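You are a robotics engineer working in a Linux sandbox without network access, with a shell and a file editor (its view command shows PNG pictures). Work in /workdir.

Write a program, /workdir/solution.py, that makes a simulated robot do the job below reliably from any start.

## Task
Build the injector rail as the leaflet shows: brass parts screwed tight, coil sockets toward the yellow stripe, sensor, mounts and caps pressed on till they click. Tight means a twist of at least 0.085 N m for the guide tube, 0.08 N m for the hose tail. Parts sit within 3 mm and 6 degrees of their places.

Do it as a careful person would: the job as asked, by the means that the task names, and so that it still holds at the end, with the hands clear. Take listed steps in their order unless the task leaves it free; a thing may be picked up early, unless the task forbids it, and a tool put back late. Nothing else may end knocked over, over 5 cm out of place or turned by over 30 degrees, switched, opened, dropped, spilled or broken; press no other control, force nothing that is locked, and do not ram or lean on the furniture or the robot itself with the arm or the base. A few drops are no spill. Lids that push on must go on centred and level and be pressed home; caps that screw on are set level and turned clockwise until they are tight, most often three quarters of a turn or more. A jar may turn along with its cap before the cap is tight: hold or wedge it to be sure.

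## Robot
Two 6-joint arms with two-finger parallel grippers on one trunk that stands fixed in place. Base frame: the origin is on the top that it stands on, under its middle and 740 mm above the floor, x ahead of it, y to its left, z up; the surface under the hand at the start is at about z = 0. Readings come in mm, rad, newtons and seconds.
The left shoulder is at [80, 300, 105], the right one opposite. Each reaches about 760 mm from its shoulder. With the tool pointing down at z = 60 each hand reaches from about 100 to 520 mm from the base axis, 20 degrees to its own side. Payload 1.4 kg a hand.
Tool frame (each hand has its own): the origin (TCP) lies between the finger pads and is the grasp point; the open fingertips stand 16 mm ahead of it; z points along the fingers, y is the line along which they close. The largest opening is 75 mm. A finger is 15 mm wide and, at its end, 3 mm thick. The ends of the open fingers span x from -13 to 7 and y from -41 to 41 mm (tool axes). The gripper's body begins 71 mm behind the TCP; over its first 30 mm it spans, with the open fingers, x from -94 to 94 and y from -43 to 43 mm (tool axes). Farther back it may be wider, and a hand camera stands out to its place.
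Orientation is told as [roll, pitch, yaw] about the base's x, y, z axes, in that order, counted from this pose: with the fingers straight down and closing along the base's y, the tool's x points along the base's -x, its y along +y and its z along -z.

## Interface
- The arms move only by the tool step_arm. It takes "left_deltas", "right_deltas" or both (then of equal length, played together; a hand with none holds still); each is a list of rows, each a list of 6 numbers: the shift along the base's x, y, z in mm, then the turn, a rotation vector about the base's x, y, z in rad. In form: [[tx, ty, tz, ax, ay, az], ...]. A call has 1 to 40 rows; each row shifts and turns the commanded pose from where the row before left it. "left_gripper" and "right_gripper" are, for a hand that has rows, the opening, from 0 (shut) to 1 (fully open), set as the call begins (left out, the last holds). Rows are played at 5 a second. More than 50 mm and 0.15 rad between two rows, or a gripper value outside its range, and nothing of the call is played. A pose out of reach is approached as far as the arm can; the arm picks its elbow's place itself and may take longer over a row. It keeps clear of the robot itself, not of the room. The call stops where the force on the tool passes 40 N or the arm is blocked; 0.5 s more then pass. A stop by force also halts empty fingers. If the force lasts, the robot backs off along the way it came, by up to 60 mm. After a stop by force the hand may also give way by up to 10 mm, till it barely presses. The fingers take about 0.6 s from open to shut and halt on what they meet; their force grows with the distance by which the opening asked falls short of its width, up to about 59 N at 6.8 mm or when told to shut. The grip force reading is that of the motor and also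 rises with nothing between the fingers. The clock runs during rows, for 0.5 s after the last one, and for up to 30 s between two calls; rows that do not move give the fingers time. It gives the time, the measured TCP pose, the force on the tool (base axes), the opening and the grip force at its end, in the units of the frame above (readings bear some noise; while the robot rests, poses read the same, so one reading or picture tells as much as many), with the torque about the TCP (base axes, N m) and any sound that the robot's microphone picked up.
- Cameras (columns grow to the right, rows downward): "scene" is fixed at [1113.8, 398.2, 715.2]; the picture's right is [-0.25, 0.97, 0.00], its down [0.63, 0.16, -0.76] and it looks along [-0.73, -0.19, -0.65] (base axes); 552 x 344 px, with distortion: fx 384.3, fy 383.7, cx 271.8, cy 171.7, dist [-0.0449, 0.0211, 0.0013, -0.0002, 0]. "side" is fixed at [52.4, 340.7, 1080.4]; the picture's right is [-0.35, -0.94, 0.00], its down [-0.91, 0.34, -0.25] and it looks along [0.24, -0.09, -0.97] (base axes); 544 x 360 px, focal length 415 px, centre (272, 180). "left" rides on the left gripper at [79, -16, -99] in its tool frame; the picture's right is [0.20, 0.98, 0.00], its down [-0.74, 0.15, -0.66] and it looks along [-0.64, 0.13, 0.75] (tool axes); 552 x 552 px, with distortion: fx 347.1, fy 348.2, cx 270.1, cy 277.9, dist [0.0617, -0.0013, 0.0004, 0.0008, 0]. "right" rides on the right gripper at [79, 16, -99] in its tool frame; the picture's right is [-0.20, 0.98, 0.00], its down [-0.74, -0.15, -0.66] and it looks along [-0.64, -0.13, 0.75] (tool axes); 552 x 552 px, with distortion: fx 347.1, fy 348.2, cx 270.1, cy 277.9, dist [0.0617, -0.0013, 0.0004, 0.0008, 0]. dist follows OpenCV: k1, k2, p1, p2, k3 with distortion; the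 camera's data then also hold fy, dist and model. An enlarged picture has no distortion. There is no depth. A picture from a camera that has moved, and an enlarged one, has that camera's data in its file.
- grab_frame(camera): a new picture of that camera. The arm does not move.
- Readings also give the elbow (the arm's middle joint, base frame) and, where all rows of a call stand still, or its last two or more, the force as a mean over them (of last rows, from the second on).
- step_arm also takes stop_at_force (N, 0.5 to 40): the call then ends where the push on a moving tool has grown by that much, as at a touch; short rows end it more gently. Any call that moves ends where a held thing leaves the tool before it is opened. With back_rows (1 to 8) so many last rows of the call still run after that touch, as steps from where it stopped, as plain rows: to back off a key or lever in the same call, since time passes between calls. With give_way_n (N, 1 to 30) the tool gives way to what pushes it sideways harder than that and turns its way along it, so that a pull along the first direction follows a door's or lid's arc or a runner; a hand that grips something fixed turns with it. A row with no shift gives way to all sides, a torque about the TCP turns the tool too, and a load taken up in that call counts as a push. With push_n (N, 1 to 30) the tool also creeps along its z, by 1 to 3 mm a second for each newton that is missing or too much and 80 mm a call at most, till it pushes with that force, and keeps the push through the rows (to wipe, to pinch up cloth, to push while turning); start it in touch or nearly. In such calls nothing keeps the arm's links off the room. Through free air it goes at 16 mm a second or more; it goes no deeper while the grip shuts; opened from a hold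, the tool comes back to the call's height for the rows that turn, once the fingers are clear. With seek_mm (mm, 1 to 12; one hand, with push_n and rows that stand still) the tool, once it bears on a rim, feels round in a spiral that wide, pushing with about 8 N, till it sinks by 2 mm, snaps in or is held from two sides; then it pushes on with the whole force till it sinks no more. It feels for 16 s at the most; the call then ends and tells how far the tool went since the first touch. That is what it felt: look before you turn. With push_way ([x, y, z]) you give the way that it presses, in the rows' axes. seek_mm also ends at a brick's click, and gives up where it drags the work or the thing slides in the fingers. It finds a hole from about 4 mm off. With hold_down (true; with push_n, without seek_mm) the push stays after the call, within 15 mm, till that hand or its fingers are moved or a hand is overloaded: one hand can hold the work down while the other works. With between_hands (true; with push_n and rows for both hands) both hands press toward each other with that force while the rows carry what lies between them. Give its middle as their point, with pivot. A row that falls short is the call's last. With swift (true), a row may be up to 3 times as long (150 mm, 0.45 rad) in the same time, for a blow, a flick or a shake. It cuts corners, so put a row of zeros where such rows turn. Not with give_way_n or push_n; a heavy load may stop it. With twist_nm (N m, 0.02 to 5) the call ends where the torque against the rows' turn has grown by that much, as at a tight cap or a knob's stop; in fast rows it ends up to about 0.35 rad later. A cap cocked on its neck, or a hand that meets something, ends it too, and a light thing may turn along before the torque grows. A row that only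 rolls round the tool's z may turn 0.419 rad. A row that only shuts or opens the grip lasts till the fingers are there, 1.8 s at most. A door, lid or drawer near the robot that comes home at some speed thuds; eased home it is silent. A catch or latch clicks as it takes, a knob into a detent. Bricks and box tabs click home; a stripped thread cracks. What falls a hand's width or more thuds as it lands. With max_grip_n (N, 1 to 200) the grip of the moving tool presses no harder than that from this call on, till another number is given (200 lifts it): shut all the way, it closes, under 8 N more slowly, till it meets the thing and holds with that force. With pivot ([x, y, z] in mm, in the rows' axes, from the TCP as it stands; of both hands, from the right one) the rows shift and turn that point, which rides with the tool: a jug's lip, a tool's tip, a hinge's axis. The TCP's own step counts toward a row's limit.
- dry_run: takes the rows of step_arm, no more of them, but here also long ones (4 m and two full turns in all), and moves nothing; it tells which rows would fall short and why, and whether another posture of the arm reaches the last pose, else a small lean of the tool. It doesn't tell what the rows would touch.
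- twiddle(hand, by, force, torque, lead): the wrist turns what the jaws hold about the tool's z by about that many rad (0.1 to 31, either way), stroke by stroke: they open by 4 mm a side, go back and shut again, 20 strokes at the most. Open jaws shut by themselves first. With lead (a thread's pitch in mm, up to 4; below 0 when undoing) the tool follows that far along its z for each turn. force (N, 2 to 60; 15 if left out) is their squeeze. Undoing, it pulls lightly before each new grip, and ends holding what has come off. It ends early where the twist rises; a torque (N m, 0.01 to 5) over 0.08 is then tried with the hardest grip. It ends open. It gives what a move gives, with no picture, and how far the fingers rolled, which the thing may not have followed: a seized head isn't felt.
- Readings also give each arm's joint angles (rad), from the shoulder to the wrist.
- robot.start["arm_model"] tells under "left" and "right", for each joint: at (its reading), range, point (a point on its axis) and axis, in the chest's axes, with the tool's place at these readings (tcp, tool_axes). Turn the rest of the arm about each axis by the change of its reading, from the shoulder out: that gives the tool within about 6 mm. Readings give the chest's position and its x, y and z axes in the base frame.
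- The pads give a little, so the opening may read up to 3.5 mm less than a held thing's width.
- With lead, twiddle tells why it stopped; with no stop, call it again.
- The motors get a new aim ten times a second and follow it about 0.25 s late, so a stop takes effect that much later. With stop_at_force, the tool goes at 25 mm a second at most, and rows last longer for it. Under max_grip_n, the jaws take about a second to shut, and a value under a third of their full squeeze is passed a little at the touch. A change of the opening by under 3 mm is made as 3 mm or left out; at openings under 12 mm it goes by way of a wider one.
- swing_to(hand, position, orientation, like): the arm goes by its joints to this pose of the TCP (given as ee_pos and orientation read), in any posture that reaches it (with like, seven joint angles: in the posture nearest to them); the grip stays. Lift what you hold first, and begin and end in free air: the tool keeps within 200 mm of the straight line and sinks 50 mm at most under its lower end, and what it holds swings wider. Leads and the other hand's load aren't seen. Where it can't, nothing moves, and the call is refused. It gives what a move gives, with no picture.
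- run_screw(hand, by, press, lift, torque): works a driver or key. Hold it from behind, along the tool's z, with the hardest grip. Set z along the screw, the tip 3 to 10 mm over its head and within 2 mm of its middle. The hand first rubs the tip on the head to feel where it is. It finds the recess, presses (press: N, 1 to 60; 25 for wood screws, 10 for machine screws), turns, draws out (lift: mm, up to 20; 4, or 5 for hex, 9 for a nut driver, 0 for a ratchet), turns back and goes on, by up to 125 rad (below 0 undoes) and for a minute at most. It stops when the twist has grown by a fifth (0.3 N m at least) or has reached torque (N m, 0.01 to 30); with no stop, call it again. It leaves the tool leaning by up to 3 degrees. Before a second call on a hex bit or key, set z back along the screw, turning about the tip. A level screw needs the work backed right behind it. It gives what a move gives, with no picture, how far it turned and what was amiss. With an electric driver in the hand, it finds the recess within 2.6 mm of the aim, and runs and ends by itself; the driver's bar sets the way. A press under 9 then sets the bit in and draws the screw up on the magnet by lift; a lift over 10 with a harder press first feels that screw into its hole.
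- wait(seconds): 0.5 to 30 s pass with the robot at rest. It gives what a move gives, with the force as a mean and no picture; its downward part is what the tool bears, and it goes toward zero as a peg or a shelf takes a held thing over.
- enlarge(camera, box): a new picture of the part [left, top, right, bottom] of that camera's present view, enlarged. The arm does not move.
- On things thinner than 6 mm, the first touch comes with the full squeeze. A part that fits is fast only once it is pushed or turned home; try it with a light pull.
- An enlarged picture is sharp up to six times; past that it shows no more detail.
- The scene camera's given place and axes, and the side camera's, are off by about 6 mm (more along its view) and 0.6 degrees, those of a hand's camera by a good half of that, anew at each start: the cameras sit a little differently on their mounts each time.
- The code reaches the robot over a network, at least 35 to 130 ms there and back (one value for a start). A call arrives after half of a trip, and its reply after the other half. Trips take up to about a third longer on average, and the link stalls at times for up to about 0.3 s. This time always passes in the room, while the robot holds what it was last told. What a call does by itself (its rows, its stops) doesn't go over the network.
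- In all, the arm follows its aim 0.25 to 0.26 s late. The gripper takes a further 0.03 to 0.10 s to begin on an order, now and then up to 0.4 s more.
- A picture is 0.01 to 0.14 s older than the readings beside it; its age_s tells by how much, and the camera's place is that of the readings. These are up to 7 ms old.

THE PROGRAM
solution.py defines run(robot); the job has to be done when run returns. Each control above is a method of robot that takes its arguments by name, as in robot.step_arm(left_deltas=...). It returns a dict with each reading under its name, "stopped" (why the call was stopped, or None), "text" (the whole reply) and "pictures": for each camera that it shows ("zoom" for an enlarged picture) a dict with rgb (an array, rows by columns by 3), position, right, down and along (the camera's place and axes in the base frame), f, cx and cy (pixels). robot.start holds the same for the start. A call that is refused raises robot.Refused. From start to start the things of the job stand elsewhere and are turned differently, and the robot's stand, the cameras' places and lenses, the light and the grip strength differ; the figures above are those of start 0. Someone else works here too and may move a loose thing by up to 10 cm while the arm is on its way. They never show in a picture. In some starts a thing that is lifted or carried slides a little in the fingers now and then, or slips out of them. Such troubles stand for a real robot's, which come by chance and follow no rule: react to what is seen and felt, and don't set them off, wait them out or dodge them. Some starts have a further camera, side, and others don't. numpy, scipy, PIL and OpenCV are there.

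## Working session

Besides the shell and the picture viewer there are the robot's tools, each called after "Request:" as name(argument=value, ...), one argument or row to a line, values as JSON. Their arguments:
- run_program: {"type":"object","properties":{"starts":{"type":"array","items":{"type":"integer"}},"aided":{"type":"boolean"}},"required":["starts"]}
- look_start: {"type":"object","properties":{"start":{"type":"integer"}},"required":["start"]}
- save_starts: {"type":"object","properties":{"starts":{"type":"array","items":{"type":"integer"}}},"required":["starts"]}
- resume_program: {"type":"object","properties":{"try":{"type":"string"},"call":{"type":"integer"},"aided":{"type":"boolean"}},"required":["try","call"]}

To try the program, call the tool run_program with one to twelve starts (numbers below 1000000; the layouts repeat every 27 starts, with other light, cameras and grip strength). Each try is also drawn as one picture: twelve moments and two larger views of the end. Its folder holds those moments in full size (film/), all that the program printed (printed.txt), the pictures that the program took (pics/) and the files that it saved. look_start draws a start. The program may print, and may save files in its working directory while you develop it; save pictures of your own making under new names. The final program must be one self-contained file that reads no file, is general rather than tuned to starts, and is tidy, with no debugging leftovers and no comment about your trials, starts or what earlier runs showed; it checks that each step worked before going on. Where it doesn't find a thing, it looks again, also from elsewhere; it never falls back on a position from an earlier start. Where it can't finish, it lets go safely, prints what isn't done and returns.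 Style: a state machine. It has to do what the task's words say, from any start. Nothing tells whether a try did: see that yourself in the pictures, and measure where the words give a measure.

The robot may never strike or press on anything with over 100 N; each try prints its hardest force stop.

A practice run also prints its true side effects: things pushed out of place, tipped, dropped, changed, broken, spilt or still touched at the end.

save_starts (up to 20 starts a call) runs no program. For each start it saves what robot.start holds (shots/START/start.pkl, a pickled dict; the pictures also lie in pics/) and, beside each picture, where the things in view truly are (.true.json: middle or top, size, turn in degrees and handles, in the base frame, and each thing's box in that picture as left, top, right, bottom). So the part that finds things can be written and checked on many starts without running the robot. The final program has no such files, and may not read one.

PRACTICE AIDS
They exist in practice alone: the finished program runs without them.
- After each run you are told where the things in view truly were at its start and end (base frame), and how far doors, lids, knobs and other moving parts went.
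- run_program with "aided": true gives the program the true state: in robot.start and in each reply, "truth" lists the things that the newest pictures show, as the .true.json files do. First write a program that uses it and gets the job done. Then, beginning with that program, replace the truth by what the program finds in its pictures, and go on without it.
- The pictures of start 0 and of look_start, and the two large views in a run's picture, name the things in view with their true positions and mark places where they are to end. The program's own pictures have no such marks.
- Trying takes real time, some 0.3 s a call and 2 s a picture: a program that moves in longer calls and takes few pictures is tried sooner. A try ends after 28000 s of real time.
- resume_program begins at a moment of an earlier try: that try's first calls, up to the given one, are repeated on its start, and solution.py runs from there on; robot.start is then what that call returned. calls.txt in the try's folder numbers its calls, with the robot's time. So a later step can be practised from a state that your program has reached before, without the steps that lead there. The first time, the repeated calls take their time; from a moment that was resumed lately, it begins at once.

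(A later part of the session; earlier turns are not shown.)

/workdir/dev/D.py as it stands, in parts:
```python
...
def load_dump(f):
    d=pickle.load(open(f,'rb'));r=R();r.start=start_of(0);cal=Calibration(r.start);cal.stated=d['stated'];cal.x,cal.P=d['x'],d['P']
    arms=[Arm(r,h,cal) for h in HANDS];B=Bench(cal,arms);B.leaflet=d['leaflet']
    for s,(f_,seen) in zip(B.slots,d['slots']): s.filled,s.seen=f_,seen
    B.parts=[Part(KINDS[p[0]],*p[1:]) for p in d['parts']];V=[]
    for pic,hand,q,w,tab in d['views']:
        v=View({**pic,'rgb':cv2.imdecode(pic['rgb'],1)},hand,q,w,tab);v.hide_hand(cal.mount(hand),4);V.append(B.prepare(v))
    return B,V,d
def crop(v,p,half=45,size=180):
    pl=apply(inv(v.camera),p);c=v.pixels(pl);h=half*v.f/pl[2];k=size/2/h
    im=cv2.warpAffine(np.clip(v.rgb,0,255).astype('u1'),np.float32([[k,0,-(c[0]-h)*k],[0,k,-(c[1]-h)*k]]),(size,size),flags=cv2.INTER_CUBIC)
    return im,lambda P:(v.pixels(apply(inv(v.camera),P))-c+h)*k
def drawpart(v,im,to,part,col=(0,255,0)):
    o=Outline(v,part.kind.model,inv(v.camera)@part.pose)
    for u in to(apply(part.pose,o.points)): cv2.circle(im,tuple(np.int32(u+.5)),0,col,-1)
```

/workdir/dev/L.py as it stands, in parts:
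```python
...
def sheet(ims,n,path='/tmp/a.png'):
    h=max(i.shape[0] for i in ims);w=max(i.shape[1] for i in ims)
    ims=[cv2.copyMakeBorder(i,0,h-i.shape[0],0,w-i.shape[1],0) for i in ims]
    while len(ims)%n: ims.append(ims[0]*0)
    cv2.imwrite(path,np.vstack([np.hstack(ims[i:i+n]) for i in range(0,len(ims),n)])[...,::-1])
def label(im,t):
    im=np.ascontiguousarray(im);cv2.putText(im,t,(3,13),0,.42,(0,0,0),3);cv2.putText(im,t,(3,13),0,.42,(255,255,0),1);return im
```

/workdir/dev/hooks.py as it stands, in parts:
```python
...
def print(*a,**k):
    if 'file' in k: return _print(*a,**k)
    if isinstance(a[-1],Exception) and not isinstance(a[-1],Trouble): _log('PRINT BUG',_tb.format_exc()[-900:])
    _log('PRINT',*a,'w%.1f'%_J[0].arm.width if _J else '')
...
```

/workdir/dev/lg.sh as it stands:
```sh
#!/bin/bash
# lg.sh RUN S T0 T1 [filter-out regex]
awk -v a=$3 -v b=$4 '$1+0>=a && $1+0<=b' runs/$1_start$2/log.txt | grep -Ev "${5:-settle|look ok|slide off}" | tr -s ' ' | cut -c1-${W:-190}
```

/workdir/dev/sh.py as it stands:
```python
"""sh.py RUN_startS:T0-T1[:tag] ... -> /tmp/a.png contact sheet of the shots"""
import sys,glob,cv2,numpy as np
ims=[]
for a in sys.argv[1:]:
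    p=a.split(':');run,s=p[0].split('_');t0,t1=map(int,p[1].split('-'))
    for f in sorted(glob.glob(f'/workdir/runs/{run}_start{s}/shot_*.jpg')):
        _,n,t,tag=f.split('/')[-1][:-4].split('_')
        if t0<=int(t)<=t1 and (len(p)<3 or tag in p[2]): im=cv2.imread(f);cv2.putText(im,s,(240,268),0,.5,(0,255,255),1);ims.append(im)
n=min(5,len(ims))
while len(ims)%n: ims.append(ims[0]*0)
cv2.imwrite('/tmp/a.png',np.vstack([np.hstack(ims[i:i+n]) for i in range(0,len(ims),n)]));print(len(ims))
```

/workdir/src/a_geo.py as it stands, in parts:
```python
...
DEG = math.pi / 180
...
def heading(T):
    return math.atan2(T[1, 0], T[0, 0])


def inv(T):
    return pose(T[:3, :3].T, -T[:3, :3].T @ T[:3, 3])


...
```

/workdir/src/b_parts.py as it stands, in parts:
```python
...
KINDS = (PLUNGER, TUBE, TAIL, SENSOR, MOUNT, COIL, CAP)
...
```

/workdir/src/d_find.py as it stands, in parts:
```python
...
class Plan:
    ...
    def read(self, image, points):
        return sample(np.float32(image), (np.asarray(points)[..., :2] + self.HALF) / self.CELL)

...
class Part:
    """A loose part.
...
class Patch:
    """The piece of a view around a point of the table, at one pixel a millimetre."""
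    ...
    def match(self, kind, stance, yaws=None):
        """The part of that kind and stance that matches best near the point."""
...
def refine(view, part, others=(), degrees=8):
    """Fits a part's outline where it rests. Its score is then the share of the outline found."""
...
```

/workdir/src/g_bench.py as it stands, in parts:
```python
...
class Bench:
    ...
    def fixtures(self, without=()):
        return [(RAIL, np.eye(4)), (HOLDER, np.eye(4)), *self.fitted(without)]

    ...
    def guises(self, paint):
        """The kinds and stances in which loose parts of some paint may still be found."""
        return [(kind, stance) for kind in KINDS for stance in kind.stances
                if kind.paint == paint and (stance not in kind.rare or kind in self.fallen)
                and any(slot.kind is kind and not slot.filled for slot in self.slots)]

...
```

```bash
cd /workdir && dev/lg.sh 030 4 258 295; dev/lg.sh 030 7 238 305; python dev/sh.py 030_4:258-293 030_7:238-305; cat dev/D.py dev/L.py
```

```text
 260.0 look no rail
 260.0 loose mount lying [ 45.6 -278. 10. ] sup 0.77 lying d[ 0.4 -1.2 -2.1] z-2.1 dyaw 5
 260.0 nudge left tip[-13.1 -22.7 3. ] ax[-1.7 -3. -9.4] way[20. 34.6 0. ]
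 260.0 DRAW_NEARER #110 
 285.3 #114 step_arm {'push_n': 2} F [ 1.8 -1.1 3.9] M [ 2. -7. -5.] w 0.0 tcp [352.8 126.4 18. ] | 
 292.3 look no rail
 292.3 loose mount lying [ 59.3 -257.2 10. ] sup 0.27 None
 292.3 Traceback (most recent call last):
 292.3 BACK_OFF #120 
 239.5 loose mount lying [114.1 -21.6 10. ] sup 0.73 lying d[ 0.8 -1.2 -2.4] z-2.4 dyaw -6
 239.5 nudge left tip[17.1 14.3 3. ] ax[ 2.6 2.2 -9.4] way[-30.6 -25.7 0. ]
 239.5 DRAW_NEARER #99 
 263.1 #104 step_arm {'push_n': 2} F [ 1.5 -2.9 3.1] M [1. 0. 0.] w 0.0 tcp [466.3 129.9 16. ] | 
 271.0 loose mount lying [ 84.3 -48.6 7.6] sup 0.21 None
 271.0 Traceback (most recent call last):
 271.0 BACK_OFF #111 
 277.3 look no rail
 277.3 loose sensor lying [-250. -168. 9.] sup 0.87 lying d[-0.8 -0.3 -0.2] z-0.2 dyaw -3
 277.3 nudge right tip[-18.8 32.6 3. ] ax[-3.7 5.3 -7.7] way[ 20. -34.6 0. ]
 277.3 DRAW_NEARER #115 
 303.4 look no rail
 303.4 loose sensor lying [-247.8 -169.3 9. ] sup 0.86 lying d[ 0.2 0. -1. ] z-1.0 dyaw -2
15
exec(open('/workdir/dev/L.py').read())
class R: pass
def load_dump(f):
    d=pickle.load(open(f,'rb'));r=R();r.start=start_of(0);cal=Calibration(r.start);cal.stated=d['stated'];cal.x,cal.P=d['x'],d['P']
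    arms=[Arm(r,h,cal) for h in HANDS];B=Bench(cal,arms);B.leaflet=d['leaflet']
    for s,(f_,seen) in zip(B.slots,d['slots']): s.filled,s.seen=f_,seen
    B.parts=[Part(KINDS[p[0]],*p[1:]) for p in d['parts']];V=[]
    for pic,hand,q,w,tab in d['views']:
        v=View({**pic,'rgb':cv2.imdecode(pic['rgb'],1)},hand,q,w,tab);v.hide_hand(cal.mount(hand),4);V.append(B.prepare(v))
    return B,V,d
def crop(v,p,half=45,size=180):
    pl=apply(inv(v.camera),p);c=v.pixels(pl);h=half*v.f/pl[2];k=size/2/h
    im=cv2.warpAffine(np.clip(v.rgb,0,255).astype('u1'),np.float32([[k,0,-(c[0]-h)*k],[0,k,-(c[1]-h)*k]]),(size,size),flags=cv2.INTER_CUBIC)
    return im,lambda P:(v.pixels(apply(inv(v.camera),P))-c+h)*k
def drawpart(v,im,to,part,col=(0,255,0)):
    o=Outline(v,part.kind.model,inv(v.camera)@part.pose)
    for u in to(apply(part.pose,o.points)): cv2.circle(im,tuple(np.int32(u+.5)),0,col,-1)
import glob,pickle,time,sys,json
for _f in sorted(glob.glob('/workdir/src/[a-x]_*.py')): exec(compile(open(_f).read(),_f,'exec'))
np.set_printoptions(precision=2,suppress=True,linewidth=170)
def start_of(s): return pickle.load(open(f'/workdir/shots/{s}/start.pkl','rb'))
def load_survey(s,run=None):
    L=pickle.load(open(glob.glob(f'/workdir/runs/{run or "*"}_start{s}/log.pkl')[0],'rb'))
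    if len(L[0])==3: L=[('left',l[0],None,l[2]) for l in L]
    cal=Calibration(start_of(s));tc={h:table_colour([l[3] for l in L if l[0]==h]) for h in set(l[0] for l in L)};V=[]
    for h,r,_,p in L:
        v=View(p,h,inverse(read_pose(r,h),h),r[h+'_gripper_width'],tc[h]);v.hide_hand(cal.mount(h),6);v.r=r;V.append(v)
    return V,cal
def drawfit(v,fit,k=1,im=None):
    if im is None: im=cv2.resize(np.clip(v.rgb*(.6+.4*v.valid[...,None]),0,255),None,fx=k,fy=k,interpolation=cv2.INTER_CUBIC).clip(0,255).astype('u1')
    if fit is not None and hasattr(fit,'outline'):
        for u,e,st in zip(v.pixels(apply(fit.pose,fit.outline.points)),fit.miss,fit.strength):
            cv2.circle(im,tuple(np.int32((u+.5)*k)),1 if k>1 else 0,(0,255,0) if abs(e)<1 and st>.3 else (255,0,0) if st>.3 else (255,0,255),-1)
    return im
def sheet(ims,n,path='/tmp/a.png'):
    h=max(i.shape[0] for i in ims);w=max(i.shape[1] for i in ims)
    ims=[cv2.copyMakeBorder(i,0,h-i.shape[0],0,w-i.shape[1],0) for i in ims]
    while len(ims)%n: ims.append(ims[0]*0)
    cv2.imwrite(path,np.vstack([np.hstack(ims[i:i+n]) for i in range(0,len(ims),n)])[...,::-1])
def label(im,t):
    im=np.ascontiguousarray(im);cv2.putText(im,t,(3,13),0,.42,(0,0,0),3);cv2.putText(im,t,(3,13),0,.42,(255,255,0),1);return im
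```

View /tmp/a.png

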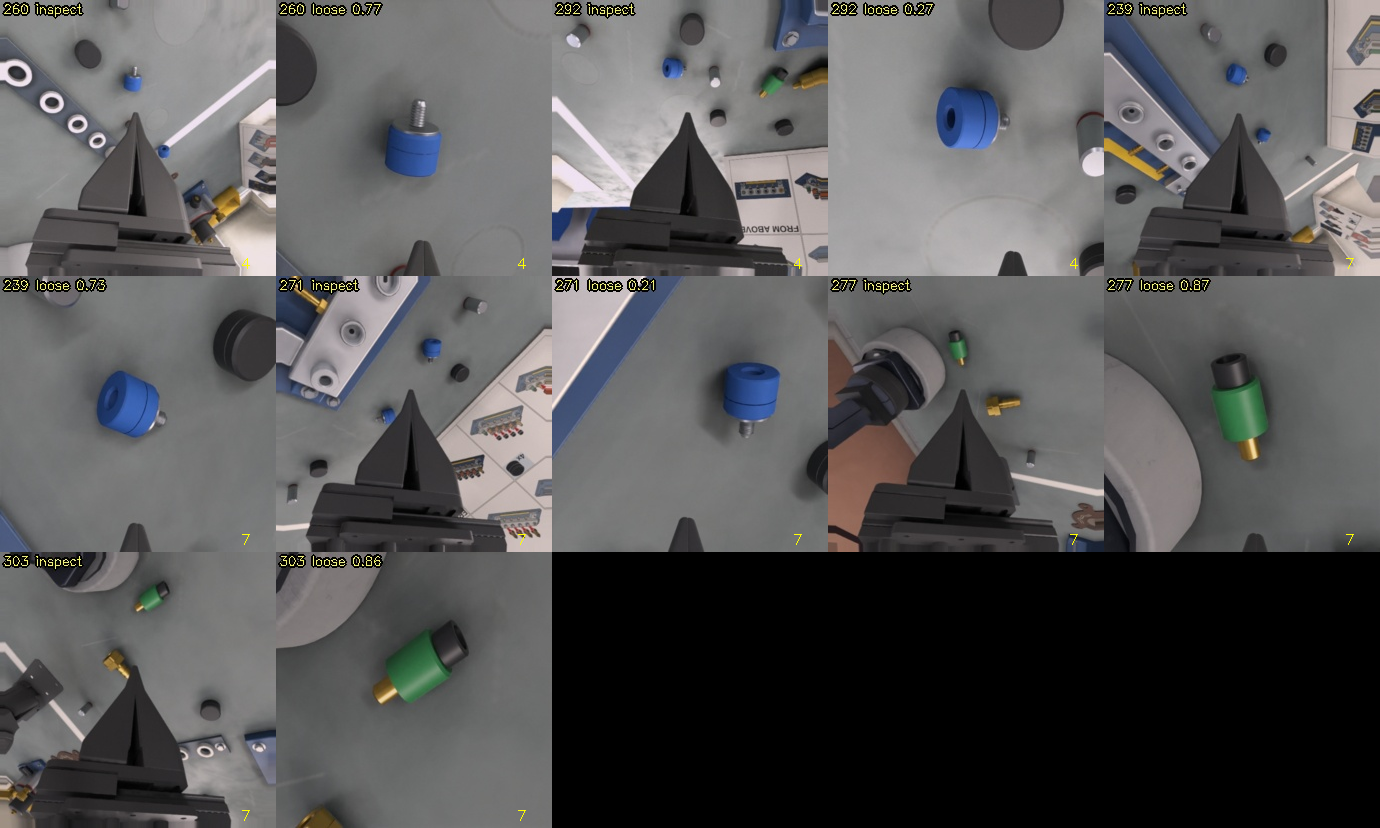

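```bash
cd /workdir && cat src/d_find.py | sed -n 150,310p; cat dev/rec1.py
```

```text
        self.edges = [e * shown for e in edge_field(logs)]

    def spots(self, T, points):
        return (self.view.pixels(apply(T, points)) - self.uv) / self.scale + self.HALF

    def colour_score(self, model, T):
        labels = np.full((2 * self.HALF + 1,) * 2, 255, np.uint8)
        for k in np.argsort(-np.linalg.norm(apply(T, model.centres), axis=1)):
            cv2.fillConvexPoly(labels, cv2.convexHull(np.int32(self.spots(T, model.corners[k]) * 8)), int(k), shift=3)
        around = cv2.dilate(np.uint8(labels < 255), np.ones((9, 9))) * (labels == 255)
        score, area = 0.0, 0.0
        for paint in self.shades.keys() & set(model.paints):
            own = np.float32(np.isin(labels, np.flatnonzero(model.paints == paint)))
            pattern = own - around * min(1.0, 2 * own.sum() / (around.sum() + 1))
            score = score + cv2.matchTemplate(self.shades[paint], np.float32(pattern), cv2.TM_CCORR)
            area += own.sum()
        return score / (area + 1) if "red" in model.paints else score / max(area, 200)

    def edge_score(self, model, T):
        outline = Outline(self.view, model, T)
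        u, v = np.clip(np.rint(self.spots(T, outline.points)), 0, 2 * self.HALF).astype(int).T
        x, y = outline.normals.T
        score = 0.0
        for field, part in zip(self.edges, (x * x - y * y, 2 * x * y)):
            pattern = np.zeros((2 * self.HALF + 1,) * 2, np.float32)
            np.add.at(pattern, (v, u), part * outline.weight)
            score = score + cv2.matchTemplate(field, pattern, cv2.TM_CCORR)
        return score / (outline.weight.sum() + 3)

    def match(self, kind, stance, yaws=None):
        """The part of that kind and stance that matches best near the point."""
        if yaws is None:
            yaws = np.arange(0, 360 if directed(kind, stance) else 60 if kind.paint == "brass" else 1, 15) * DEG
        options = [(yaw, model, self.to_camera @ pose(rz(yaw), self.point) @ kind.stances[stance])
                   for yaw in yaws for model in kind.looks]
        colours = [self.colour_score(model, T) for _, model, T in options]
        top = max(colour.max() for colour in colours)
        weights, best = (0.25, 0.85) if kind is PLUNGER else (0.6, 0.45), (-1.0, pose(p=self.point))
        for (yaw, model, T), colour in zip(options, colours):
            if kind is PLUNGER or colour.max() > max(0.1, top - 0.15):
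                _, score, _, at = cv2.minMaxLoc(weights[0] * colour + weights[1] * self.edge_score(model, T))
                if score > best[0]:
                    ray = self.view.rays(self.uv + (np.array(at) - self.reach) * self.scale)
                    best = (score, pose(rz(yaw), to_level(self.view.camera, ray, self.point[2] + 10) - 10 * UP))
        return Part(kind, stance, best[1], best[0], norm(self.point - self.view.camera[:3, 3]))


def views_of(views, point):
    """The views that show the table around a point, the clearest first."""
    ring = np.array([(14, 0, 5), (-14, 0, 5), (0, 14, 5), (0, -14, 5), (0, 0, 25)]) + point
    ranked = []
    for view in views:
        place = apply(inv(view.camera), ring)
        shown = (view.sees(view.pixels(place), view.open) & (place[:, 2] > 30)).mean()
        steep = view.camera[2, 3] / norm(place[0])
        if shown > 0.5 and steep > 0.4:
            ranked.append((shown ** 2 * min(steep, 0.8) / norm(place[0]), view))
    return [view for _, view in sorted(ranked, key=lambda pair: -pair[0])]


def identify(views, point, guises):
    """The part that best explains a spot, of some guises, each a kind and a stance."""
    views, found = views_of(views, point)[:3], []
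    for leading in views:
        patch = Patch(leading, point, 20 if guises[0][0].length > 26 else 12)
        for kind, stance in guises:
            first = patch.match(kind, stance)
            yaws = heading(first.place) + np.array([-8, 0, 8] if stance in LYING else [0]) * DEG
            scores = [first.score] + [max(0.0, Patch(view, first.place[:3, 3], 6).match(kind, stance, yaws).score)
                                      for view in views if view is not leading and first.score > 0.2]
            first.score = np.mean(scores) - (0.0 if stance == next(iter(kind.stances)) else 0.1)
            found.append(first)
        if kind is PLUNGER or max(part.score for part in found) > 0.5:
            break
    return max(filter(None, map(plausible, found)), key=lambda part: part.score, default=None)


def refine(view, part, others=(), degrees=8):
    """Fits a part's outline where it rests. Its score is then the share of the outline found."""
    stance = part.kind.stances[part.stance]
    A, reach = adjoint(inv(stance)), 2.5 * view.f / norm(part.centre - view.camera[:3, 3])
    fits = [Fit(view, model, inv(view.camera) @ part.pose, A @ spread((3, 3, 1.3), (0.6, 0.6, degrees)) @ A.T,
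                reach, others) for model in part.kind.looks]
    fit = max(fits, key=lambda fit: fit.support)
    place = view.camera @ fit.pose @ inv(stance)
    return Part(part.kind, part.stance, pose(rz(heading(place)), place[:3, 3]), fit.support)


CLEAR = 7.0
SOCKET = Model([("black", COIL.model.corners[-1])], spacing=1.0)
SOCKET_YAWS = np.arange(-180, 180, 2) * DEG
SPOOL = Model([rod("orange", 15.8, -0.5, 27.3)])


def socket_scores(view, T, stance, others):
    """How well the socket of a coil that stands at some place in the camera fits, for each turn of the coil."""
    scale, s = view.f / norm(T[:3, 3]), SOCKET.samples
    image = cv2.GaussianBlur(view.logs @ CONTRAST, (0, 0), 0.25 * scale)
    edges = np.unique(s[:, 6:14].round(3), axis=0, return_inverse=True)[1].ravel() == np.arange(12)[:, None]
    scores = []
    for yaw in SOCKET_YAWS:
        turned = T @ pose(rz(yaw)) @ COIL.stances[stance]
        place, eye = apply(turned, s[:, :3]), inv(turned)[:, 3]
        uv, depth = view.pixels(place), np.linalg.norm(place, axis=1)
        along = view.pixels(apply(turned, s[:, :3] + s[:, 3:6])) - uv
        length = np.linalg.norm(along, axis=1) + 1e-9
        shown = (first_paint([(SPOOL, T), *others], place / depth[:, None])[0] > depth) & view.sees(uv)
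        weight = edges * shown * ((s[:, 6:10] @ eye > 0) | (s[:, 10:14] @ eye > 0)) * length / scale
        across = along[:, ::-1] * [1, -1] / length[:, None] * max(1.5, 0.7 * scale)
        lines = np.einsum("en,nsk->esk", weight, sample(image, uv[:, None] + across[:, None] * [[-3], [-1], [1], [3]]))
        steps = np.linalg.norm(np.diff(lines, axis=1), axis=2) / (weight.sum(1, keepdims=True) + 0.5)
        scores.append(weight.sum(1) @ (np.clip(steps @ [-0.5, 1, -0.5] / 0.15, 0, 1) ** 0.5 - 0.25))
    return np.array(scores) + 3 * (stance == "upright")


def orient_coil(view, coil, expected, stances, others):
    """A standing coil, with the way up and the turn that its socket shows; as expected if that was seen more clearly."""
    scores = np.array([socket_scores(view, inv(view.camera) @ coil.place, stance, others) for stance in stances])
    row, column = np.unravel_index(scores.argmax(), scores.shape)
    best, coil = scores.max(), Part(COIL, stances[row], coil.place @ pose(rz(SOCKET_YAWS[column])))
    scores[row, np.cos(SOCKET_YAWS - SOCKET_YAWS[column]) > math.cos(0.3)] = -np.inf
    clarity = best - scores.max()
    if clarity < min(CLEAR, expected.clarity):
        coil, clarity = Part(COIL, expected.stance, pose(expected.place[:3, :3], coil.place[:3, 3])), expected.clarity
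    coil = refine(view, coil, others, 1.5)
    coil.clarity = clarity
    return coil


def bore_contrast(view, cap):
    """How much darker the middle of a standing cap's upper face is than the rest of it."""
    around = np.arange(0, 360, 15) * DEG
    rings = [apply(inv(view.camera) @ cap.place, [(r * math.cos(a), r * math.sin(a), CAP.length) for a in around])
             for r in (2.0, 7.5)]
    middle, rim = (sample(view.logs, view.pixels(ring)[None])[0].mean(1) for ring in rings)
    return np.percentile(rim, 25) - np.percentile(middle, 25)


def recognise(view, expected, guises, others):
    """What a close view shows where some part is expected: a part of some guises, well measured, or None."""
    patch, best = Patch(view, expected.place[:3, 3], 18), (0.0, None)
    guesses = [patch.match(*guise) for guise in guises]
    guesses.append(Patch(view, expected.place[:3, 3], 4).match(expected.kind, expected.stance))
    if expected.stance in LYING:
        guesses += [patch.match(expected.kind, expected.stance, heading(expected.place) + np.arange(-24, 25, 8) * DEG + a)
                    for a in (0, math.pi)]
    guesses = list(filter(None, map(plausible, guesses)))
    for guess in guesses:
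        if guess.score > max(other.score for other in guesses) - 0.2 and (guess.score > 0.42 or guess.kind is PLUNGER):
            found = refine(view, guess, others)
            stances = [stance for kind, stance in guises if kind is found.kind and stance not in LYING]
            if found.kind is COIL and found.stance in stances:
                found = orient_coil(view, found, expected, stances, others)
            if found.kind is CAP and found.stance in stances:
                found = Part(CAP, stances[-1 if bore_contrast(view, found) > 0.5 else 0], found.place, found.score)
            merit = found.score + guess.score + 0.05 * ((found.kind, found.stance) == (expected.kind, expected.stance))
            if found.score > 0.5 - 0.1 * over_holder(found) and merit > best[0]:
                best = (merit, found)
    return best[1]


exec(open('/workdir/dev/D.py').read())
# rerun recognise on loose dumps; record guess score & support
F=pickle.load(open('/tmp/F.pkl','rb')) if sys.argv[2]=='F' else sorted(sum([glob.glob(f'runs/{r}/d_*_loose.pkl') for r in sys.argv[2:]],[]))
_r=refine;LOG=[]
def refine(view,part,*a):
    r=_r(view,part,*a);LOG.append((part,r));return r
out=[]
for f in F:
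    B,V,d=load_dump(f);v=V[0];v.open=v.inside;k,st,place=d['extra'];part=Part(KINDS[k],st,place)
    if st in part.kind.rare: B.fallen.add(part.kind)
    LOG.clear();r=recognise(v,part,B.guises(part.kind.paint),[(m,inv(v.camera)@T) for m,T in B.fixtures()])
    g=max([p.score for p,_ in LOG if p.score!=1],default=0);s=max([x.score for _,x in LOG],default=0)
    out.append((f,k,r and (KINDS.index(r.kind),r.stance,r.place),g,s))
    if sys.argv[2]=='F': print(f[13:22],KINDS[k].name,place[:3,3].round(),r and r.place[:3,3].round(1),'%.2f %.2f'%(g,s))
pickle.dump(out,open(sys.argv[1],'wb'))
```

```bash
cd /workdir && cat src/c_vision.py
```

```text
# ------------------------------------------------------------------ pictures

# For each paint: weights on the logarithms of red, green and blue (against the table's colour),
# and the values between which a pixel comes to count as that paint.
TINTS = {
    "blue": ((-1, 0, 1), 0.1, 0.7),
    "yellow": ((0.7, 0.3, -1), 0.15, 0.9),
    "brass": ((0.7, 0.3, -1), 0.15, 0.8),
    "green": ((-0.65, 1, -0.35), 0.08, 0.5),
    "orange": ((1, -0.6, -0.4), 0.2, 0.8),
    "red": ((1, -0.6, -0.4), 0.08, 0.6),
    "black": ((-1 / 3, -1 / 3, -1 / 3), 0.05, 1.0),
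}


def tint(paint, logs):
    weights, low, high = TINTS[paint]
    return np.clip((logs @ np.float32(weights) - low) / (high - low), 0, 1)


HUES = {"red": (-15, 14), "orange": (12, 37), "brass": (37, 75), "green": (110, 165), "blue": (-165, -120)}


def shades(logs):
    """For each paint, how surely each pixel shows it and no other."""
    a, b = logs @ np.float32([1, -0.5, -0.5]), logs @ np.float32([0, 0.866, -0.866])
    hue, strength = np.arctan2(b, a) / np.float32(DEG), np.clip((np.hypot(a, b) - 0.1) / 0.25, 0, 1)
    result = {paint: strength * np.clip(np.minimum(hue - low, high - hue) / 6 + 0.5, 0, 1)
              for paint, (low, high) in HUES.items()}
    result["black"] = np.clip(1 - 2 * strength, 0, 1) * np.clip((-logs.mean(-1) - 0.15) / 0.55, 0, 1)
    return result


def table_colour(pictures):
    """The most common colour in a camera's pictures."""
    pixels = np.concatenate([cv2.blur(p["rgb"], (5, 5))[4:270:8, 4::8].reshape(-1, 3) for p in pictures])
    pixels = pixels[(pixels.min(1) > 50) & (pixels.max(1) < 235)].astype(float)
    chroma = np.log(pixels[:, [0, 2]] / pixels[:, [1]])
    centre = np.median(chroma, axis=0)
    for radius in (0.08, 0.05, 0.04, 0.04):
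        distance = np.linalg.norm(chroma - centre, axis=1)
        near = distance <= max(radius, np.percentile(distance, 10))
        centre = chroma[near].mean(0)
    return np.median(pixels[near, 1]) * np.exp([centre[0], 0, centre[1]])


class View:
    """A hand camera's picture without distortion, with the joint readings that go with it."""

    def __init__(self, picture, hand, q, width, table):
        self.hand, self.q, self.width = hand, q, width
        self.f, self.centre = float(picture["f"]), np.array([picture["cx"], picture["cy"]], float) - 0.5
        rgb = np.float32(picture["rgb"]) * np.float32(128 / table)
        self.size = rgb.shape[1::-1]
        self.inside = np.ones(rgb.shape[:2], bool)
        if picture.get("dist") is not None:
            plain = np.array([[self.f, 0, self.centre[0]], [0, self.f, self.centre[1]], [0, 0, 1]])
            lens = plain.copy()
            lens[1, 1] = picture.get("fy", self.f)
            u, v = cv2.initUndistortRectifyMap(lens, np.array(picture["dist"], float), None, plain,
                                               self.size, cv2.CV_32FC1)
            rgb = np.maximum(cv2.remap(rgb, u, v, cv2.INTER_CUBIC, borderMode=cv2.BORDER_REPLICATE), 0)
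            self.inside = (u > 0) & (v > 0) & (u < self.size[0] - 1) & (v < self.size[1] - 1)
        self.rgb = cv2.GaussianBlur(rgb, (0, 0), 0.7)
        self.valid = self.open = self.inside
        self.logs = np.log((self.rgb + 10) / 138)

    def pixels(self, points):
        return points[..., :2] / np.maximum(points[..., 2:], 1.0) * self.f + self.centre

    def rays(self, uv):
        xy = (np.asarray(uv, float) - self.centre) / self.f
        rays = np.concatenate([xy, np.ones_like(xy[..., :1])], axis=-1)
        return rays / np.linalg.norm(rays, axis=-1, keepdims=True)

    def sees(self, uv, mask=None):
        u, v = np.rint(np.clip(uv, -5, 5000)).astype(int).T
        ok = (u >= 0) & (v >= 0) & (u < self.size[0]) & (v < self.size[1])
        return (ok & (self.valid if mask is None else mask)[v * ok, u * ok]).T

    def cover(self, solids, T, grow=0):
        """The pixels that convex solids cover; T is their pose in the camera's frame."""
        mask = np.zeros(self.inside.shape, np.uint8)
        for corners in solids:
            points = apply(T, corners)
            front, back = points[points[:, 2] >= 10], points[points[:, 2] < 10]
            if len(front) and len(back):
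                share = (front[:, None, 2:] - 10) / (front[:, None, 2:] - back[None, :, 2:])
                front = np.concatenate([front, (front[:, None] + share * (back - front[:, None])).reshape(-1, 3)])
            if len(front):
                cv2.fillConvexPoly(mask, cv2.convexHull(np.int32(self.pixels(front) * 8)), 1, shift=3)
        if grow:
            mask = cv2.dilate(mask, cv2.getStructuringElement(cv2.MORPH_ELLIPSE, (2 * grow + 1,) * 2))
        return mask > 0

    def hide_hand(self, mount, margin):
        self.valid = self.inside & ~self.cover(hand_solids(self.width), inv(mount), round(margin * self.f / 140))


def sample(image, uv):
    uv = np.float32(uv)
    return cv2.remap(image, uv[..., 0], uv[..., 1], cv2.INTER_LINEAR, borderMode=cv2.BORDER_REPLICATE)


def first_paint(scene, rays):
    """The distance and paint of what each ray meets first; scene lists (model, pose in the camera)."""
    distance, paint = np.full(len(rays), np.inf), np.full(len(rays), "table", "U8")
    for model, T in scene:
        t, solid = model.hit(inv(T)[:3, 3], rays @ T[:3, :3])
        paint = np.where(t < distance, model.paints[solid], paint)
        distance = np.minimum(t, distance)
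    return distance, paint


class Outline:
    """The part of a model's outline that a view shows, with the paint on either side of it."""

    def __init__(self, view, model, T, others=()):
        points, tangents, outward, solid, length = model.outline(inv(T)[:3, 3])
        place = apply(T, points)
        uv = view.pixels(place)
        along = view.pixels(apply(T, points + 0.1 * tangents)) - uv
        scale = np.linalg.norm(along, axis=1) + 1e-9
        normals = along[:, ::-1] * [1, -1] / scale[:, None]
        normals *= np.sign(((view.pixels(apply(T, points + 0.1 * outward)) - uv) * normals).sum(1))[:, None]
        own = model.paints[solid]
        keep = np.flatnonzero((place[:, 2] > 25) & view.sees(uv) & (own != "unsure"))
        scene, depth = [(model, T), *others], np.linalg.norm(place[keep], axis=1)
        probe = normals[keep] * max(1.0, 0.4 * view.f / max(25.0, norm(T[:3, 3])))
        front, _ = first_paint(scene, place[keep] / depth[:, None])
        _, inner = first_paint(scene, view.rays(uv[keep] - probe))
        _, outer = first_paint(scene, view.rays(uv[keep] + probe))
        good = (front > depth - 0.6) & (inner == own[keep]) & (outer != inner) & (outer != "unsure")
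        keep = keep[good]
        self.view, self.points, self.normals = view, points[keep], normals[keep]
        self.inner, self.outer = inner[good], outer[good]
        self.weight = np.minimum(1.0, length[keep] * scale[keep] * 10 / 3)

    def search(self, T, reach):
        """Looks for the edge across each point. Gives where it is, and how distinct (0 for none)."""
        view, n = self.view, len(self.points)
        uv = view.pixels(apply(T, self.points))
        if not n:
            return uv, np.zeros(0)
        steps = np.arange(-math.ceil(reach) - 4, math.ceil(reach) + 4.1, 0.5)
        lines = uv[:, None] + self.normals[:, None] * steps[:, None]
        rgb = sample(view.rgb, lines)
        logs = np.log((rgb + 10) / 138)
        signal = np.zeros(logs.shape[:2], np.float32)
        tinted = np.zeros(n, bool)
        for paint in TINTS:
            sign = (self.inner == paint) * 1.0 - (self.outer == paint)
            if paint == "black":
                sign[tinted] = 0
            if sign.any():
                signal += sign[:, None] * tint(paint, logs)
                tinted |= sign != 0
        fall = (signal[:, 5:-11] + signal[:, 2:-14] - signal[:, 11:-5] - signal[:, 14:-2]) / 2
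        plain = np.linalg.norm((logs[:, 5:-11] - logs[:, 11:-5]) @ CONTRAST, axis=2)
        fall = np.where(tinted[:, None], fall, np.minimum(plain, 0.6))
        seen = view.sees(lines)
        fall *= seen[:, 2:-14] & seen[:, 14:-2]
        best = (fall * np.exp(-0.5 * (steps[8:-8] / (1.2 * reach)) ** 2)).argmax(1)
        rows = np.arange(n)
        across = rgb[rows, best + 4] - rgb[rows, best + 12]
        chroma = np.isin(self.inner, CHROMATIC) | np.isin(self.outer, CHROMATIC)
        across -= 0.8 * across.mean(1, keepdims=True) * chroma[:, None]
        slope = np.maximum(np.einsum("nsk,nk->ns", rgb[:, :-2] - rgb[:, 2:], across), 0) ** 2
        slope *= np.abs(steps[1:-1] - steps[best + 8, None]) <= 2
        offset = (slope * steps[1:-1]).sum(1) / (slope.sum(1) + 1e-9)
        strength = np.clip(fall[rows, best] * 4 - 0.4, 0, 1) * (slope.sum(1) > 0)
        return uv + self.normals * offset[:, None], strength


def agreement(view, model, T, others=()):
    """How much of a model's outline has an edge within a millimetre or so, less some for the rest."""
    outline, reach = Outline(view, model, T, others), view.f / norm(T[:3, 3])
    found, strength = outline.search(T, 1.5 * reach)
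    miss = np.linalg.norm(found - view.pixels(apply(T, outline.points)), axis=1)
    return outline.weight @ (strength / (1 + (miss / reach) ** 2) - 0.4)


CHROMATIC = [paint for paint in TINTS if paint != "black"]
CONTRAST = np.float32([[0.5, 2, 1], [0.5, -2, 1], [0.5, 0, -2]])


class Fit:
    """Fits a model's outline to a view, from an expected pose in the camera and its covariance.

    pose: the fitted pose; step: from the expected pose to it; information: what the edges tell of it;
    support: the share of the outline that was found; length: how much outline there was to find.
    """

    def __init__(self, view, model, expected, covariance, reach, others=(), first=None):
        prior = np.zeros((7, 7))
        prior[:6, :6], prior[6, 6] = np.linalg.inv(covariance), 1 / 0.25 ** 2
        self.pose, self.support, self.length = expected if first is None else first, 0.0, 0.0
        x, data = np.append(gap(expected, self.pose), 0), np.zeros((7, 7))
        fine = max(2.0, 0.5 * view.f / norm(expected[:3, 3]))
        reaches = [reach * 0.62 ** k for k in range(12) if reach * 0.62 ** k > fine] + [fine, fine]
        for reach in reaches:
            outline = Outline(view, model, self.pose, others)
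            found, strength = outline.search(self.pose, reach)
            if np.count_nonzero(strength) < 5:
                self.support = 0.0
                break
            noise, points, normals = max(0.7, reach / 3), outline.points, outline.normals
            for _ in range(3):
                place = apply(self.pose, points)
                miss = ((found - view.pixels(place)) * normals).sum(1) - x[6]
                g = np.column_stack([normals, -(normals * place[:, :2]).sum(1) / place[:, 2]])
                g = (g * view.f / place[:, 2:]) @ self.pose[:3, :3]
                J = np.column_stack([g, np.cross(points, g), np.ones(len(g))])
                weight = outline.weight * strength / (noise ** 2 + 2 * miss ** 2)
                data = J.T @ (J * weight[:, None])
                d = np.linalg.solve(data + prior, J.T @ (weight * miss) - prior @ x)
                self.pose = self.pose @ small(d[:6])
                x = np.append(gap(expected, self.pose), x[6] + d[6])
            self.length = outline.weight.sum()
            self.support = (outline.weight * strength / (1 + (2 * miss / fine) ** 4)).sum() / self.length
        self.step, self.surprise = x[:6], math.sqrt(x[:6] @ prior[:6, :6] @ x[:6])
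        self.information = data[:6, :6] - np.outer(data[:6, 6], data[6, :6]) / (data[6, 6] + prior[6, 6])
        self.covariance = covariance


def absorb(P, J, fit):
    """A Kalman step for a state with covariance P, on which the fitted pose depends by J."""
    S, H, C = fit.covariance, fit.information, P @ J.T
    P = P - C @ H @ np.linalg.solve(np.eye(6) + S @ H, C.T)
    return C @ np.linalg.solve(S, fit.step), (P + P.T) / 2
```

```bash
cd /workdir && cat > dev/rec2.py <<'E'
exec(open('/workdir/dev/D.py').read())
ims=[]
for f in sys.argv[1:]:
    B,V,d=load_dump(f);v=V[0];v.open=v.inside;k,st,place=d['extra'];part=Part(KINDS[k],st,place);B.fallen.add(part.kind)
    oth=[(m,inv(v.camera)@T) for m,T in B.fixtures()]
    im,to=crop(v,part.centre,45,260);drawpart(v,im,to,part,(255,0,0));ims.append(label(im,'expected'))
    for reach in(18,30):
      patch=Patch(v,part.place[:3,3],reach)
      for g in B.guises(part.kind.paint):
        p=patch.match(*g);r=refine(v,p,oth);im,to=crop(v,part.centre,45,260);drawpart(v,im,to,p,(255,0,0));drawpart(v,im,to,r);ims.append(label(im,'%s %.2f %.2f'%(g[1],p.score,r.score)));print(g[1],r.centre-part.centre,heading(r.place)/DEG)
sheet(ims,5)
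E
python dev/rec2.py runs/030_start4/d_0292_loose.pkl runs/030_start7/d_0271_loose.pkl 2>&1 || ls runs/030_start7/*.pkl
```

```text
lying [-0.12  0.14 -0.93] -13.760493329073052
upright [-4.21  1.85  3.07] 1.6925585090565083
lying [-0.12  0.14 -0.93] -13.760493329073052
upright [-4.21  1.85  3.07] 1.6925585090565083
lying [12.24 17.4  -1.29] -148.45197216226035
upright [ 0.  -0.   2.5] -1.4797354845080126e-14
lying [18.93 16.25  0.3 ] -48.97799436640922
upright [17.22 19.02  1.89] -3.3186131925066706
```

View /tmp/a.png

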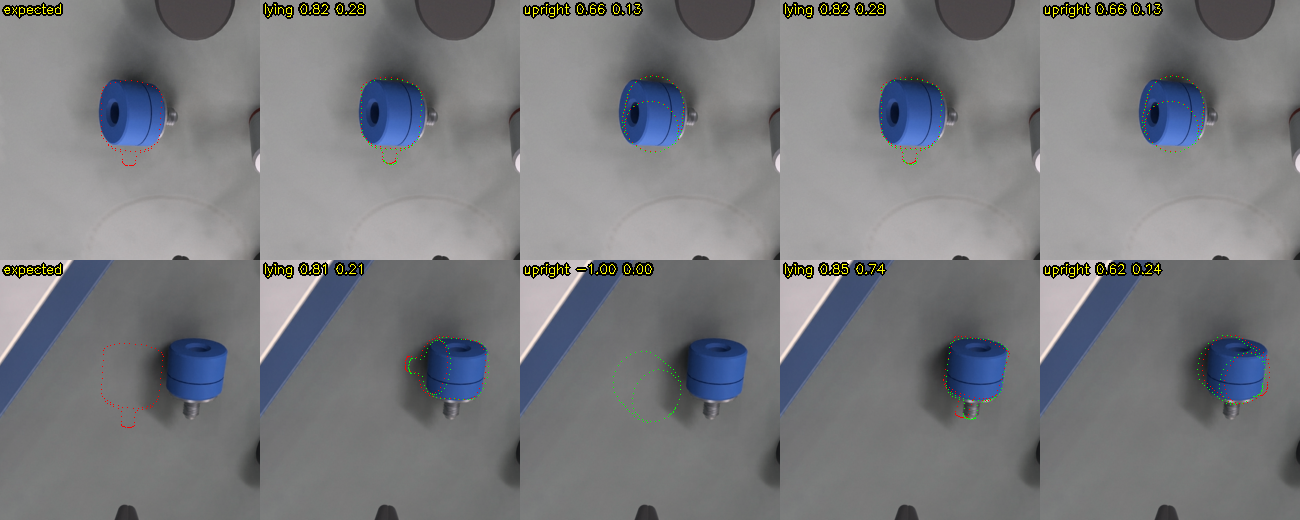

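```bash
cd /workdir && sed -n 1,150p src/d_find.py; cat dev/ed.py
```

```text
# ------------------------------------------------------------- finding parts

class Plan:
    """A map of the bench, drawn from views: where each paint shows, and small sharp shapes."""

    PAINTS = ("brass", "blue", "green", "orange", "black")
    CELL, HALF = 2.0, 540.0

    def __init__(self, views):
        cell = self.CELL
        size = (round(2 * self.HALF / cell),) * 2
        sums, self.seen = np.zeros((len(self.PAINTS) + 2, *size), np.float32), np.zeros(size, np.float32)
        for view in views:
            to_camera = inv(view.camera) @ shift(-self.HALF, -self.HALF, 11)
            lens = np.array([[view.f, 0, view.centre[0]], [0, view.f, view.centre[1]], [0, 0, 1]])
            H = lens @ (to_camera[:3, [0, 1, 3]] * [cell, cell, 1])

            def laid_flat(image):
                return cv2.warpPerspective(np.float32(image), H, size, flags=cv2.INTER_LINEAR | cv2.WARP_INVERSE_MAP,
                                           borderMode=cv2.BORDER_REPLICATE)
            uv = np.stack(np.meshgrid(*(np.linspace(0, n - 1, 24) for n in view.size)), -1)
            steep = cv2.resize(np.maximum(-(view.rays(uv) @ view.camera[2, :3]), 0), view.size)
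            ahead = np.add.outer(H[2, 1] * np.arange(size[1]), H[2, 0] * np.arange(size[0])) + H[2, 2] > 0
            weight = np.pad(np.where(view.open & (steep > 0.4), steep ** 4, 0)[1:-1, 1:-1], 1)
            weight = laid_flat(weight) * ahead
            blur = max(0.4, 0.4 * cell * view.f / view.camera[2, 3])
            logs = laid_flat(cv2.GaussianBlur(view.logs, (0, 0), blur))
            paper = np.clip(logs @ np.float32([7.1, -6.9, 0.1]), -1.0, 1.0)
            logs -= cv2.resize(cv2.medianBlur(np.uint8(np.clip(logs[::4, ::4].mean(2) * 80 + 160, 0, 255)), 13)
                               / 80 - 2, size)[..., None].astype(np.float32)
            dx, dy = (cv2.Sobel(logs @ CONTRAST, -1, *d) / 8 for d in ((1, 0), (0, 1)))
            inner = cv2.erode(np.uint8(weight > 0), np.ones((5, 5)))
            xx, xy, yy = (cv2.GaussianBlur(p.sum(2) * inner, (0, 0), 5 / cell) for p in (dx * dx, dx * dy, dy * dy))
            sharp = np.sqrt(np.maximum((xx + yy) / 2 - np.hypot((xx - yy) / 2, xy), 0))
            sums += np.array([*map(shades(logs).get, self.PAINTS), sharp, paper]) * weight
            self.seen += weight
        self.maps = dict(zip((*self.PAINTS, "steel", "paper"), sums / (self.seen + 0.01)))

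    def read(self, image, points):
        return sample(np.float32(image), (np.asarray(points)[..., :2] + self.HALF) / self.CELL)

    def peaks(self, paint, floor):
        """Places where a paint is thickest, best first."""
        image = self.maps[paint]
        if paint != "steel":
            image = cv2.GaussianBlur(image, (0, 0), (8 if paint in ("brass", "orange") else 5) / self.CELL)
        top = cv2.dilate(image, np.ones((2 * round(11 / self.CELL) + 1,) * 2))
        rows, columns = np.nonzero((image >= top) & (image > floor))
        return [np.array([columns[i], rows[i]]) * self.CELL - self.HALF for i in np.argsort(-image[rows, columns])]

    def best_place(self, image, points, judge, xs, ys, yaws):
        """The place of a pattern of points on a map that a judge of the values there likes best."""
        centres, best = np.array(list(itertools.product(xs, ys)), float), (-np.inf, None)
        for yaw in np.array(yaws) * DEG:
            score = judge(self.read(image, centres[:, None] + np.array(points) @ rz(yaw)[:2, :2].T))
            if score.max() > best[0]:
                best = (score.max(), flat(*centres[score.argmax()], yaw))
        return best

    def leaflet(self):
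        """The place of the middle of the leaflet's lower edge; its x points away from the reader."""
        pairs = [((d, y), (-d, y)) for y in range(-200, 201, 20) for d in (8, 18)]
        pairs += [((d, s * 200), (d, s * 240)) for s in (1, -1) for d in range(10, 50, 6)]
        score, place = self.best_place(self.maps["paper"], np.reshape(pairs, (-1, 2)),
                                       lambda v: np.minimum(v[:, ::2] - v[:, 1::2], 0.4).mean(1),
                                       range(120, 380, 4), range(-160, 161, 8), range(-30, 31, 2))
        return place if score > 0.1 else None


def leaflet_fit(views, place):
    """How sharply some views show the lower edge and the sides of a leaflet in some place."""
    T, total = place @ pose(ry(30 * DEG)), 0.0
    edges = [((0, y, z), (0, y, z + 60)) for y in (-210, 210) for z in (5, 65, 125)]
    edges += [((0, y, 2), (0, y + 100, 2)) for y in (-200, -100, 0, 100)]
    points = apply(T, np.array([np.linspace(*edge, 12) for edge in edges]))
    for view in views:
        near = apply(inv(view.camera), points)
        uv = view.pixels(near)
        across = (uv[:, -1:] - uv[:, :1])[..., ::-1] * [1, -1]
        across *= 3 / (np.linalg.norm(across, axis=2, keepdims=True) + 1e-9)
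        step = (sample(view.logs, uv + across) - sample(view.logs, uv - across)) @ CONTRAST
        shown = view.sees(uv) & (near[..., 2] > 50)
        total += np.minimum(np.linalg.norm(np.median(step * shown[..., None], axis=1), axis=1), 0.25).sum()
    return total


def directed(kind, stance):
    """Whether it matters how a part is turned on the table."""
    return stance in LYING or kind is COIL


class Part:
    """A loose part.

    place: a frame on the ground under its middle; score: how well the pictures matched; seen_from: from how far.
    """

    def __init__(self, kind, stance, place, score=1.0, seen_from=200.0):
        self.kind, self.stance, self.place, self.score, self.seen_from = kind, stance, place, score, seen_from
        self.setbacks = self.clarity = 0
        self.pose = place @ kind.stances[stance]
        self.centre = apply(self.pose, (0, 0, kind.length / 2))


def in_holder(kind):
    """The parts of some kind that could stand in the holder's rings."""
    ys, z = {PLUNGER: (RING_YS[:4], 4), SENSOR: (RING_YS[4:], 5)}.get(kind, ([], 0))
    return [Part(kind, "upright", shift(RING_X, y, z), 0.42) for y in ys]


def over_holder(part):
    return abs(part.centre[0] - RING_X) < part.kind.radius + 8 and abs(part.centre[1] - RING_YS[2]) < 108


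def plausible(part):
    """A part as it was seen, or standing in the holder if it was seen there; None if it can't be there."""
    if not over_holder(part):
        return part
    for standing in in_holder(part.kind):
        if abs(standing.centre[1] - part.centre[1]) < 15:
            return Part(part.kind, "upright", standing.place, part.score, part.seen_from)
    return None


def edge_field(logs):
    """Edges as vectors of twice their angle, so that it doesn't matter which side is the brighter."""
    dx, dy = (cv2.Sobel(logs @ CONTRAST, -1, *d) / 8 for d in ((1, 0), (0, 1)))
    a, b = (dx * dx - dy * dy).sum(2), 2 * (dx * dy).sum(2)
    size = np.hypot(a, b) + 1e-9
    return [c * np.minimum(np.sqrt(size) / 0.07, 1) / size for c in (a, b)]


class Patch:
    """The piece of a view around a point of the table, at one pixel a millimetre."""

    HALF = 36

    def __init__(self, view, point, reach):
        self.view, self.point, self.reach = view, np.array(point, float), round(reach)
        self.to_camera = inv(view.camera)
        place = apply(self.to_camera, self.point + 10 * UP)
        self.uv, self.scale = view.pixels(place), view.f / max(place[2], 20)
        steps = np.arange(-self.HALF - self.reach, self.HALF + self.reach + 1) * self.scale
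        uv = self.uv + np.stack(np.meshgrid(steps, steps), -1)
        shown = np.float32(view.sees(uv, view.open))
        logs = sample(cv2.blur(view.logs, (round(self.scale) | 1,) * 2), uv)
        if shown.any():
            logs -= np.median(logs.mean(2)[shown > 0])
        self.shades = {paint: shade * shown for paint, shade in shades(logs).items()}
        self.edges = [e * shown for e in edge_field(logs)]
def _p(f): return f if '/' in f else '/workdir/src/'+f
def sub(f,a,b):
    s=open(_p(f)).read(); assert s.count(a)==1,(f,s.count(a),a); open(_p(f),'w').write(s.replace(a,b))
def span(f,a,b,new):
    s=open(_p(f)).read();i=s.index(a);j=len(s) if b is None else s.index(b,i);open(_p(f),'w').write(s[:i]+new+s[j:])
```

```bash
cd /workdir && grep -n "ODD" runs/02[2-9]_*/log.txt | cut -c1-170 | tr -s ' ' | head -40; tail -22 runs/030_start7/calls.txt | cut -c1-200; dev/lg.sh 030 7 277 305 xxx
```

```text
runs/022_start1/log.txt:19: 73.7 plan coil upright [67.1 32.5 10.3] score 0.65 left daring cost 25.3 tilt -1 ODD open 47 -> ('upright', array([-100. , 220. , 13.5])
runs/022_start1/log.txt:33: 106.3 plan coil upright [65.8 32.4 10. ] score 0.73 left daring cost 25.8 tilt -0 ODD open 41 -> ('upright', array([-100. , 220. , 13.5])
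runs/022_start15/log.txt:110: 250.1 plan cap inverted [ -45. -205.1 6.9] score 0.66 left daring cost 65.7 tilt -179 ODD open 34 -> ('inverted', array([-220. , 260.
runs/029_start84/log.txt:987:2203.0 plan sensor lying [-253.8 -330.5 12.8] score 0.72 right daring cost 94.4 tilt -50 ODD open 47 -> slot
runs/029_start87/log.txt:390: 843.7 plan guide tube lying [256.1 362.9 9.5] score 0.95 left daring cost 53.1 tilt -73 ODD open 43 -> ('lying', array([-20. , 240. , 1
runs/029_start88/log.txt:615:1189.4 plan sensor lying [-248.9 -170.5 8.7] score 0.83 left daring cost 95.3 tilt 93 ODD open 47 -> ('lying', array([-80., 260., 9.])
runs/029_start88/log.txt:646:1298.4 plan sensor lying [-271.5 -171.2 6.3] score 0.62 right daring cost 39.1 tilt 72 ODD open 31 -> ('lying', array([-120., -220., 
runs/029_start88/log.txt:662:1332.9 plan sensor lying [-269.2 -174.5 8.2] score 0.79 right daring cost 40.1 tilt 106 ODD open 30 -> ('lying', array([-180., -80., 
runs/029_start91/log.txt:873:1562.0 plan cap upright [ -44.7 -202.4 7.2] score 0.56 left daring cost 18.0 tilt 5 ODD open 34 -> slot
runs/029_start91/log.txt:893:1600.8 plan cap inverted [ -44.3 -241.8 6.8] score 0.61 left daring cost 63.4 tilt -180 ODD open 34 -> ('inverted', array([ 60. , -240.
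runs/029_start91/log.txt:967:1711.2 plan cap inverted [ -44.9 -316.8 6.9] score 0.60 left daring cost 62.7 tilt -180 ODD open 34 -> ('inverted', array([ 60. , -240.
98 239.6 s grab_frame
99 240.7 s enlarge
100 258.0 s step_arm
101 258.8 s step_arm
102 260.5 s step_arm
103 261.3 s step_arm
104 263.1 s step_arm
105 265.9 s step_arm
106 267.3 s step_arm
107 268.5 s step_arm
108 269.3 s step_arm
109 271.0 s step_arm
110 271.1 s grab_frame
111 272.2 s enlarge
112 273.8 s step_arm
113 277.3 s step_arm
114 277.4 s grab_frame
115 279.1 s enlarge
116 300.0 s dry_run
117 303.4 s step_arm
118 303.5 s grab_frame
119 305.5 s enlarge
 277.3 look no rail
 277.3 loose sensor lying [-250. -168. 9.] sup 0.87 lying d[-0.8 -0.3 -0.2] z-0.2 dyaw -3
 277.3 nudge right tip[-18.8 32.6 3. ] ax[-3.7 5.3 -7.7] way[ 20. -34.6 0. ]
 277.3 DRAW_NEARER #115 
 303.4 look no rail
 303.4 loose sensor lying [-247.8 -169.3 9. ] sup 0.86 lying d[ 0.2 0. -1. ] z-1.0 dyaw -2
```

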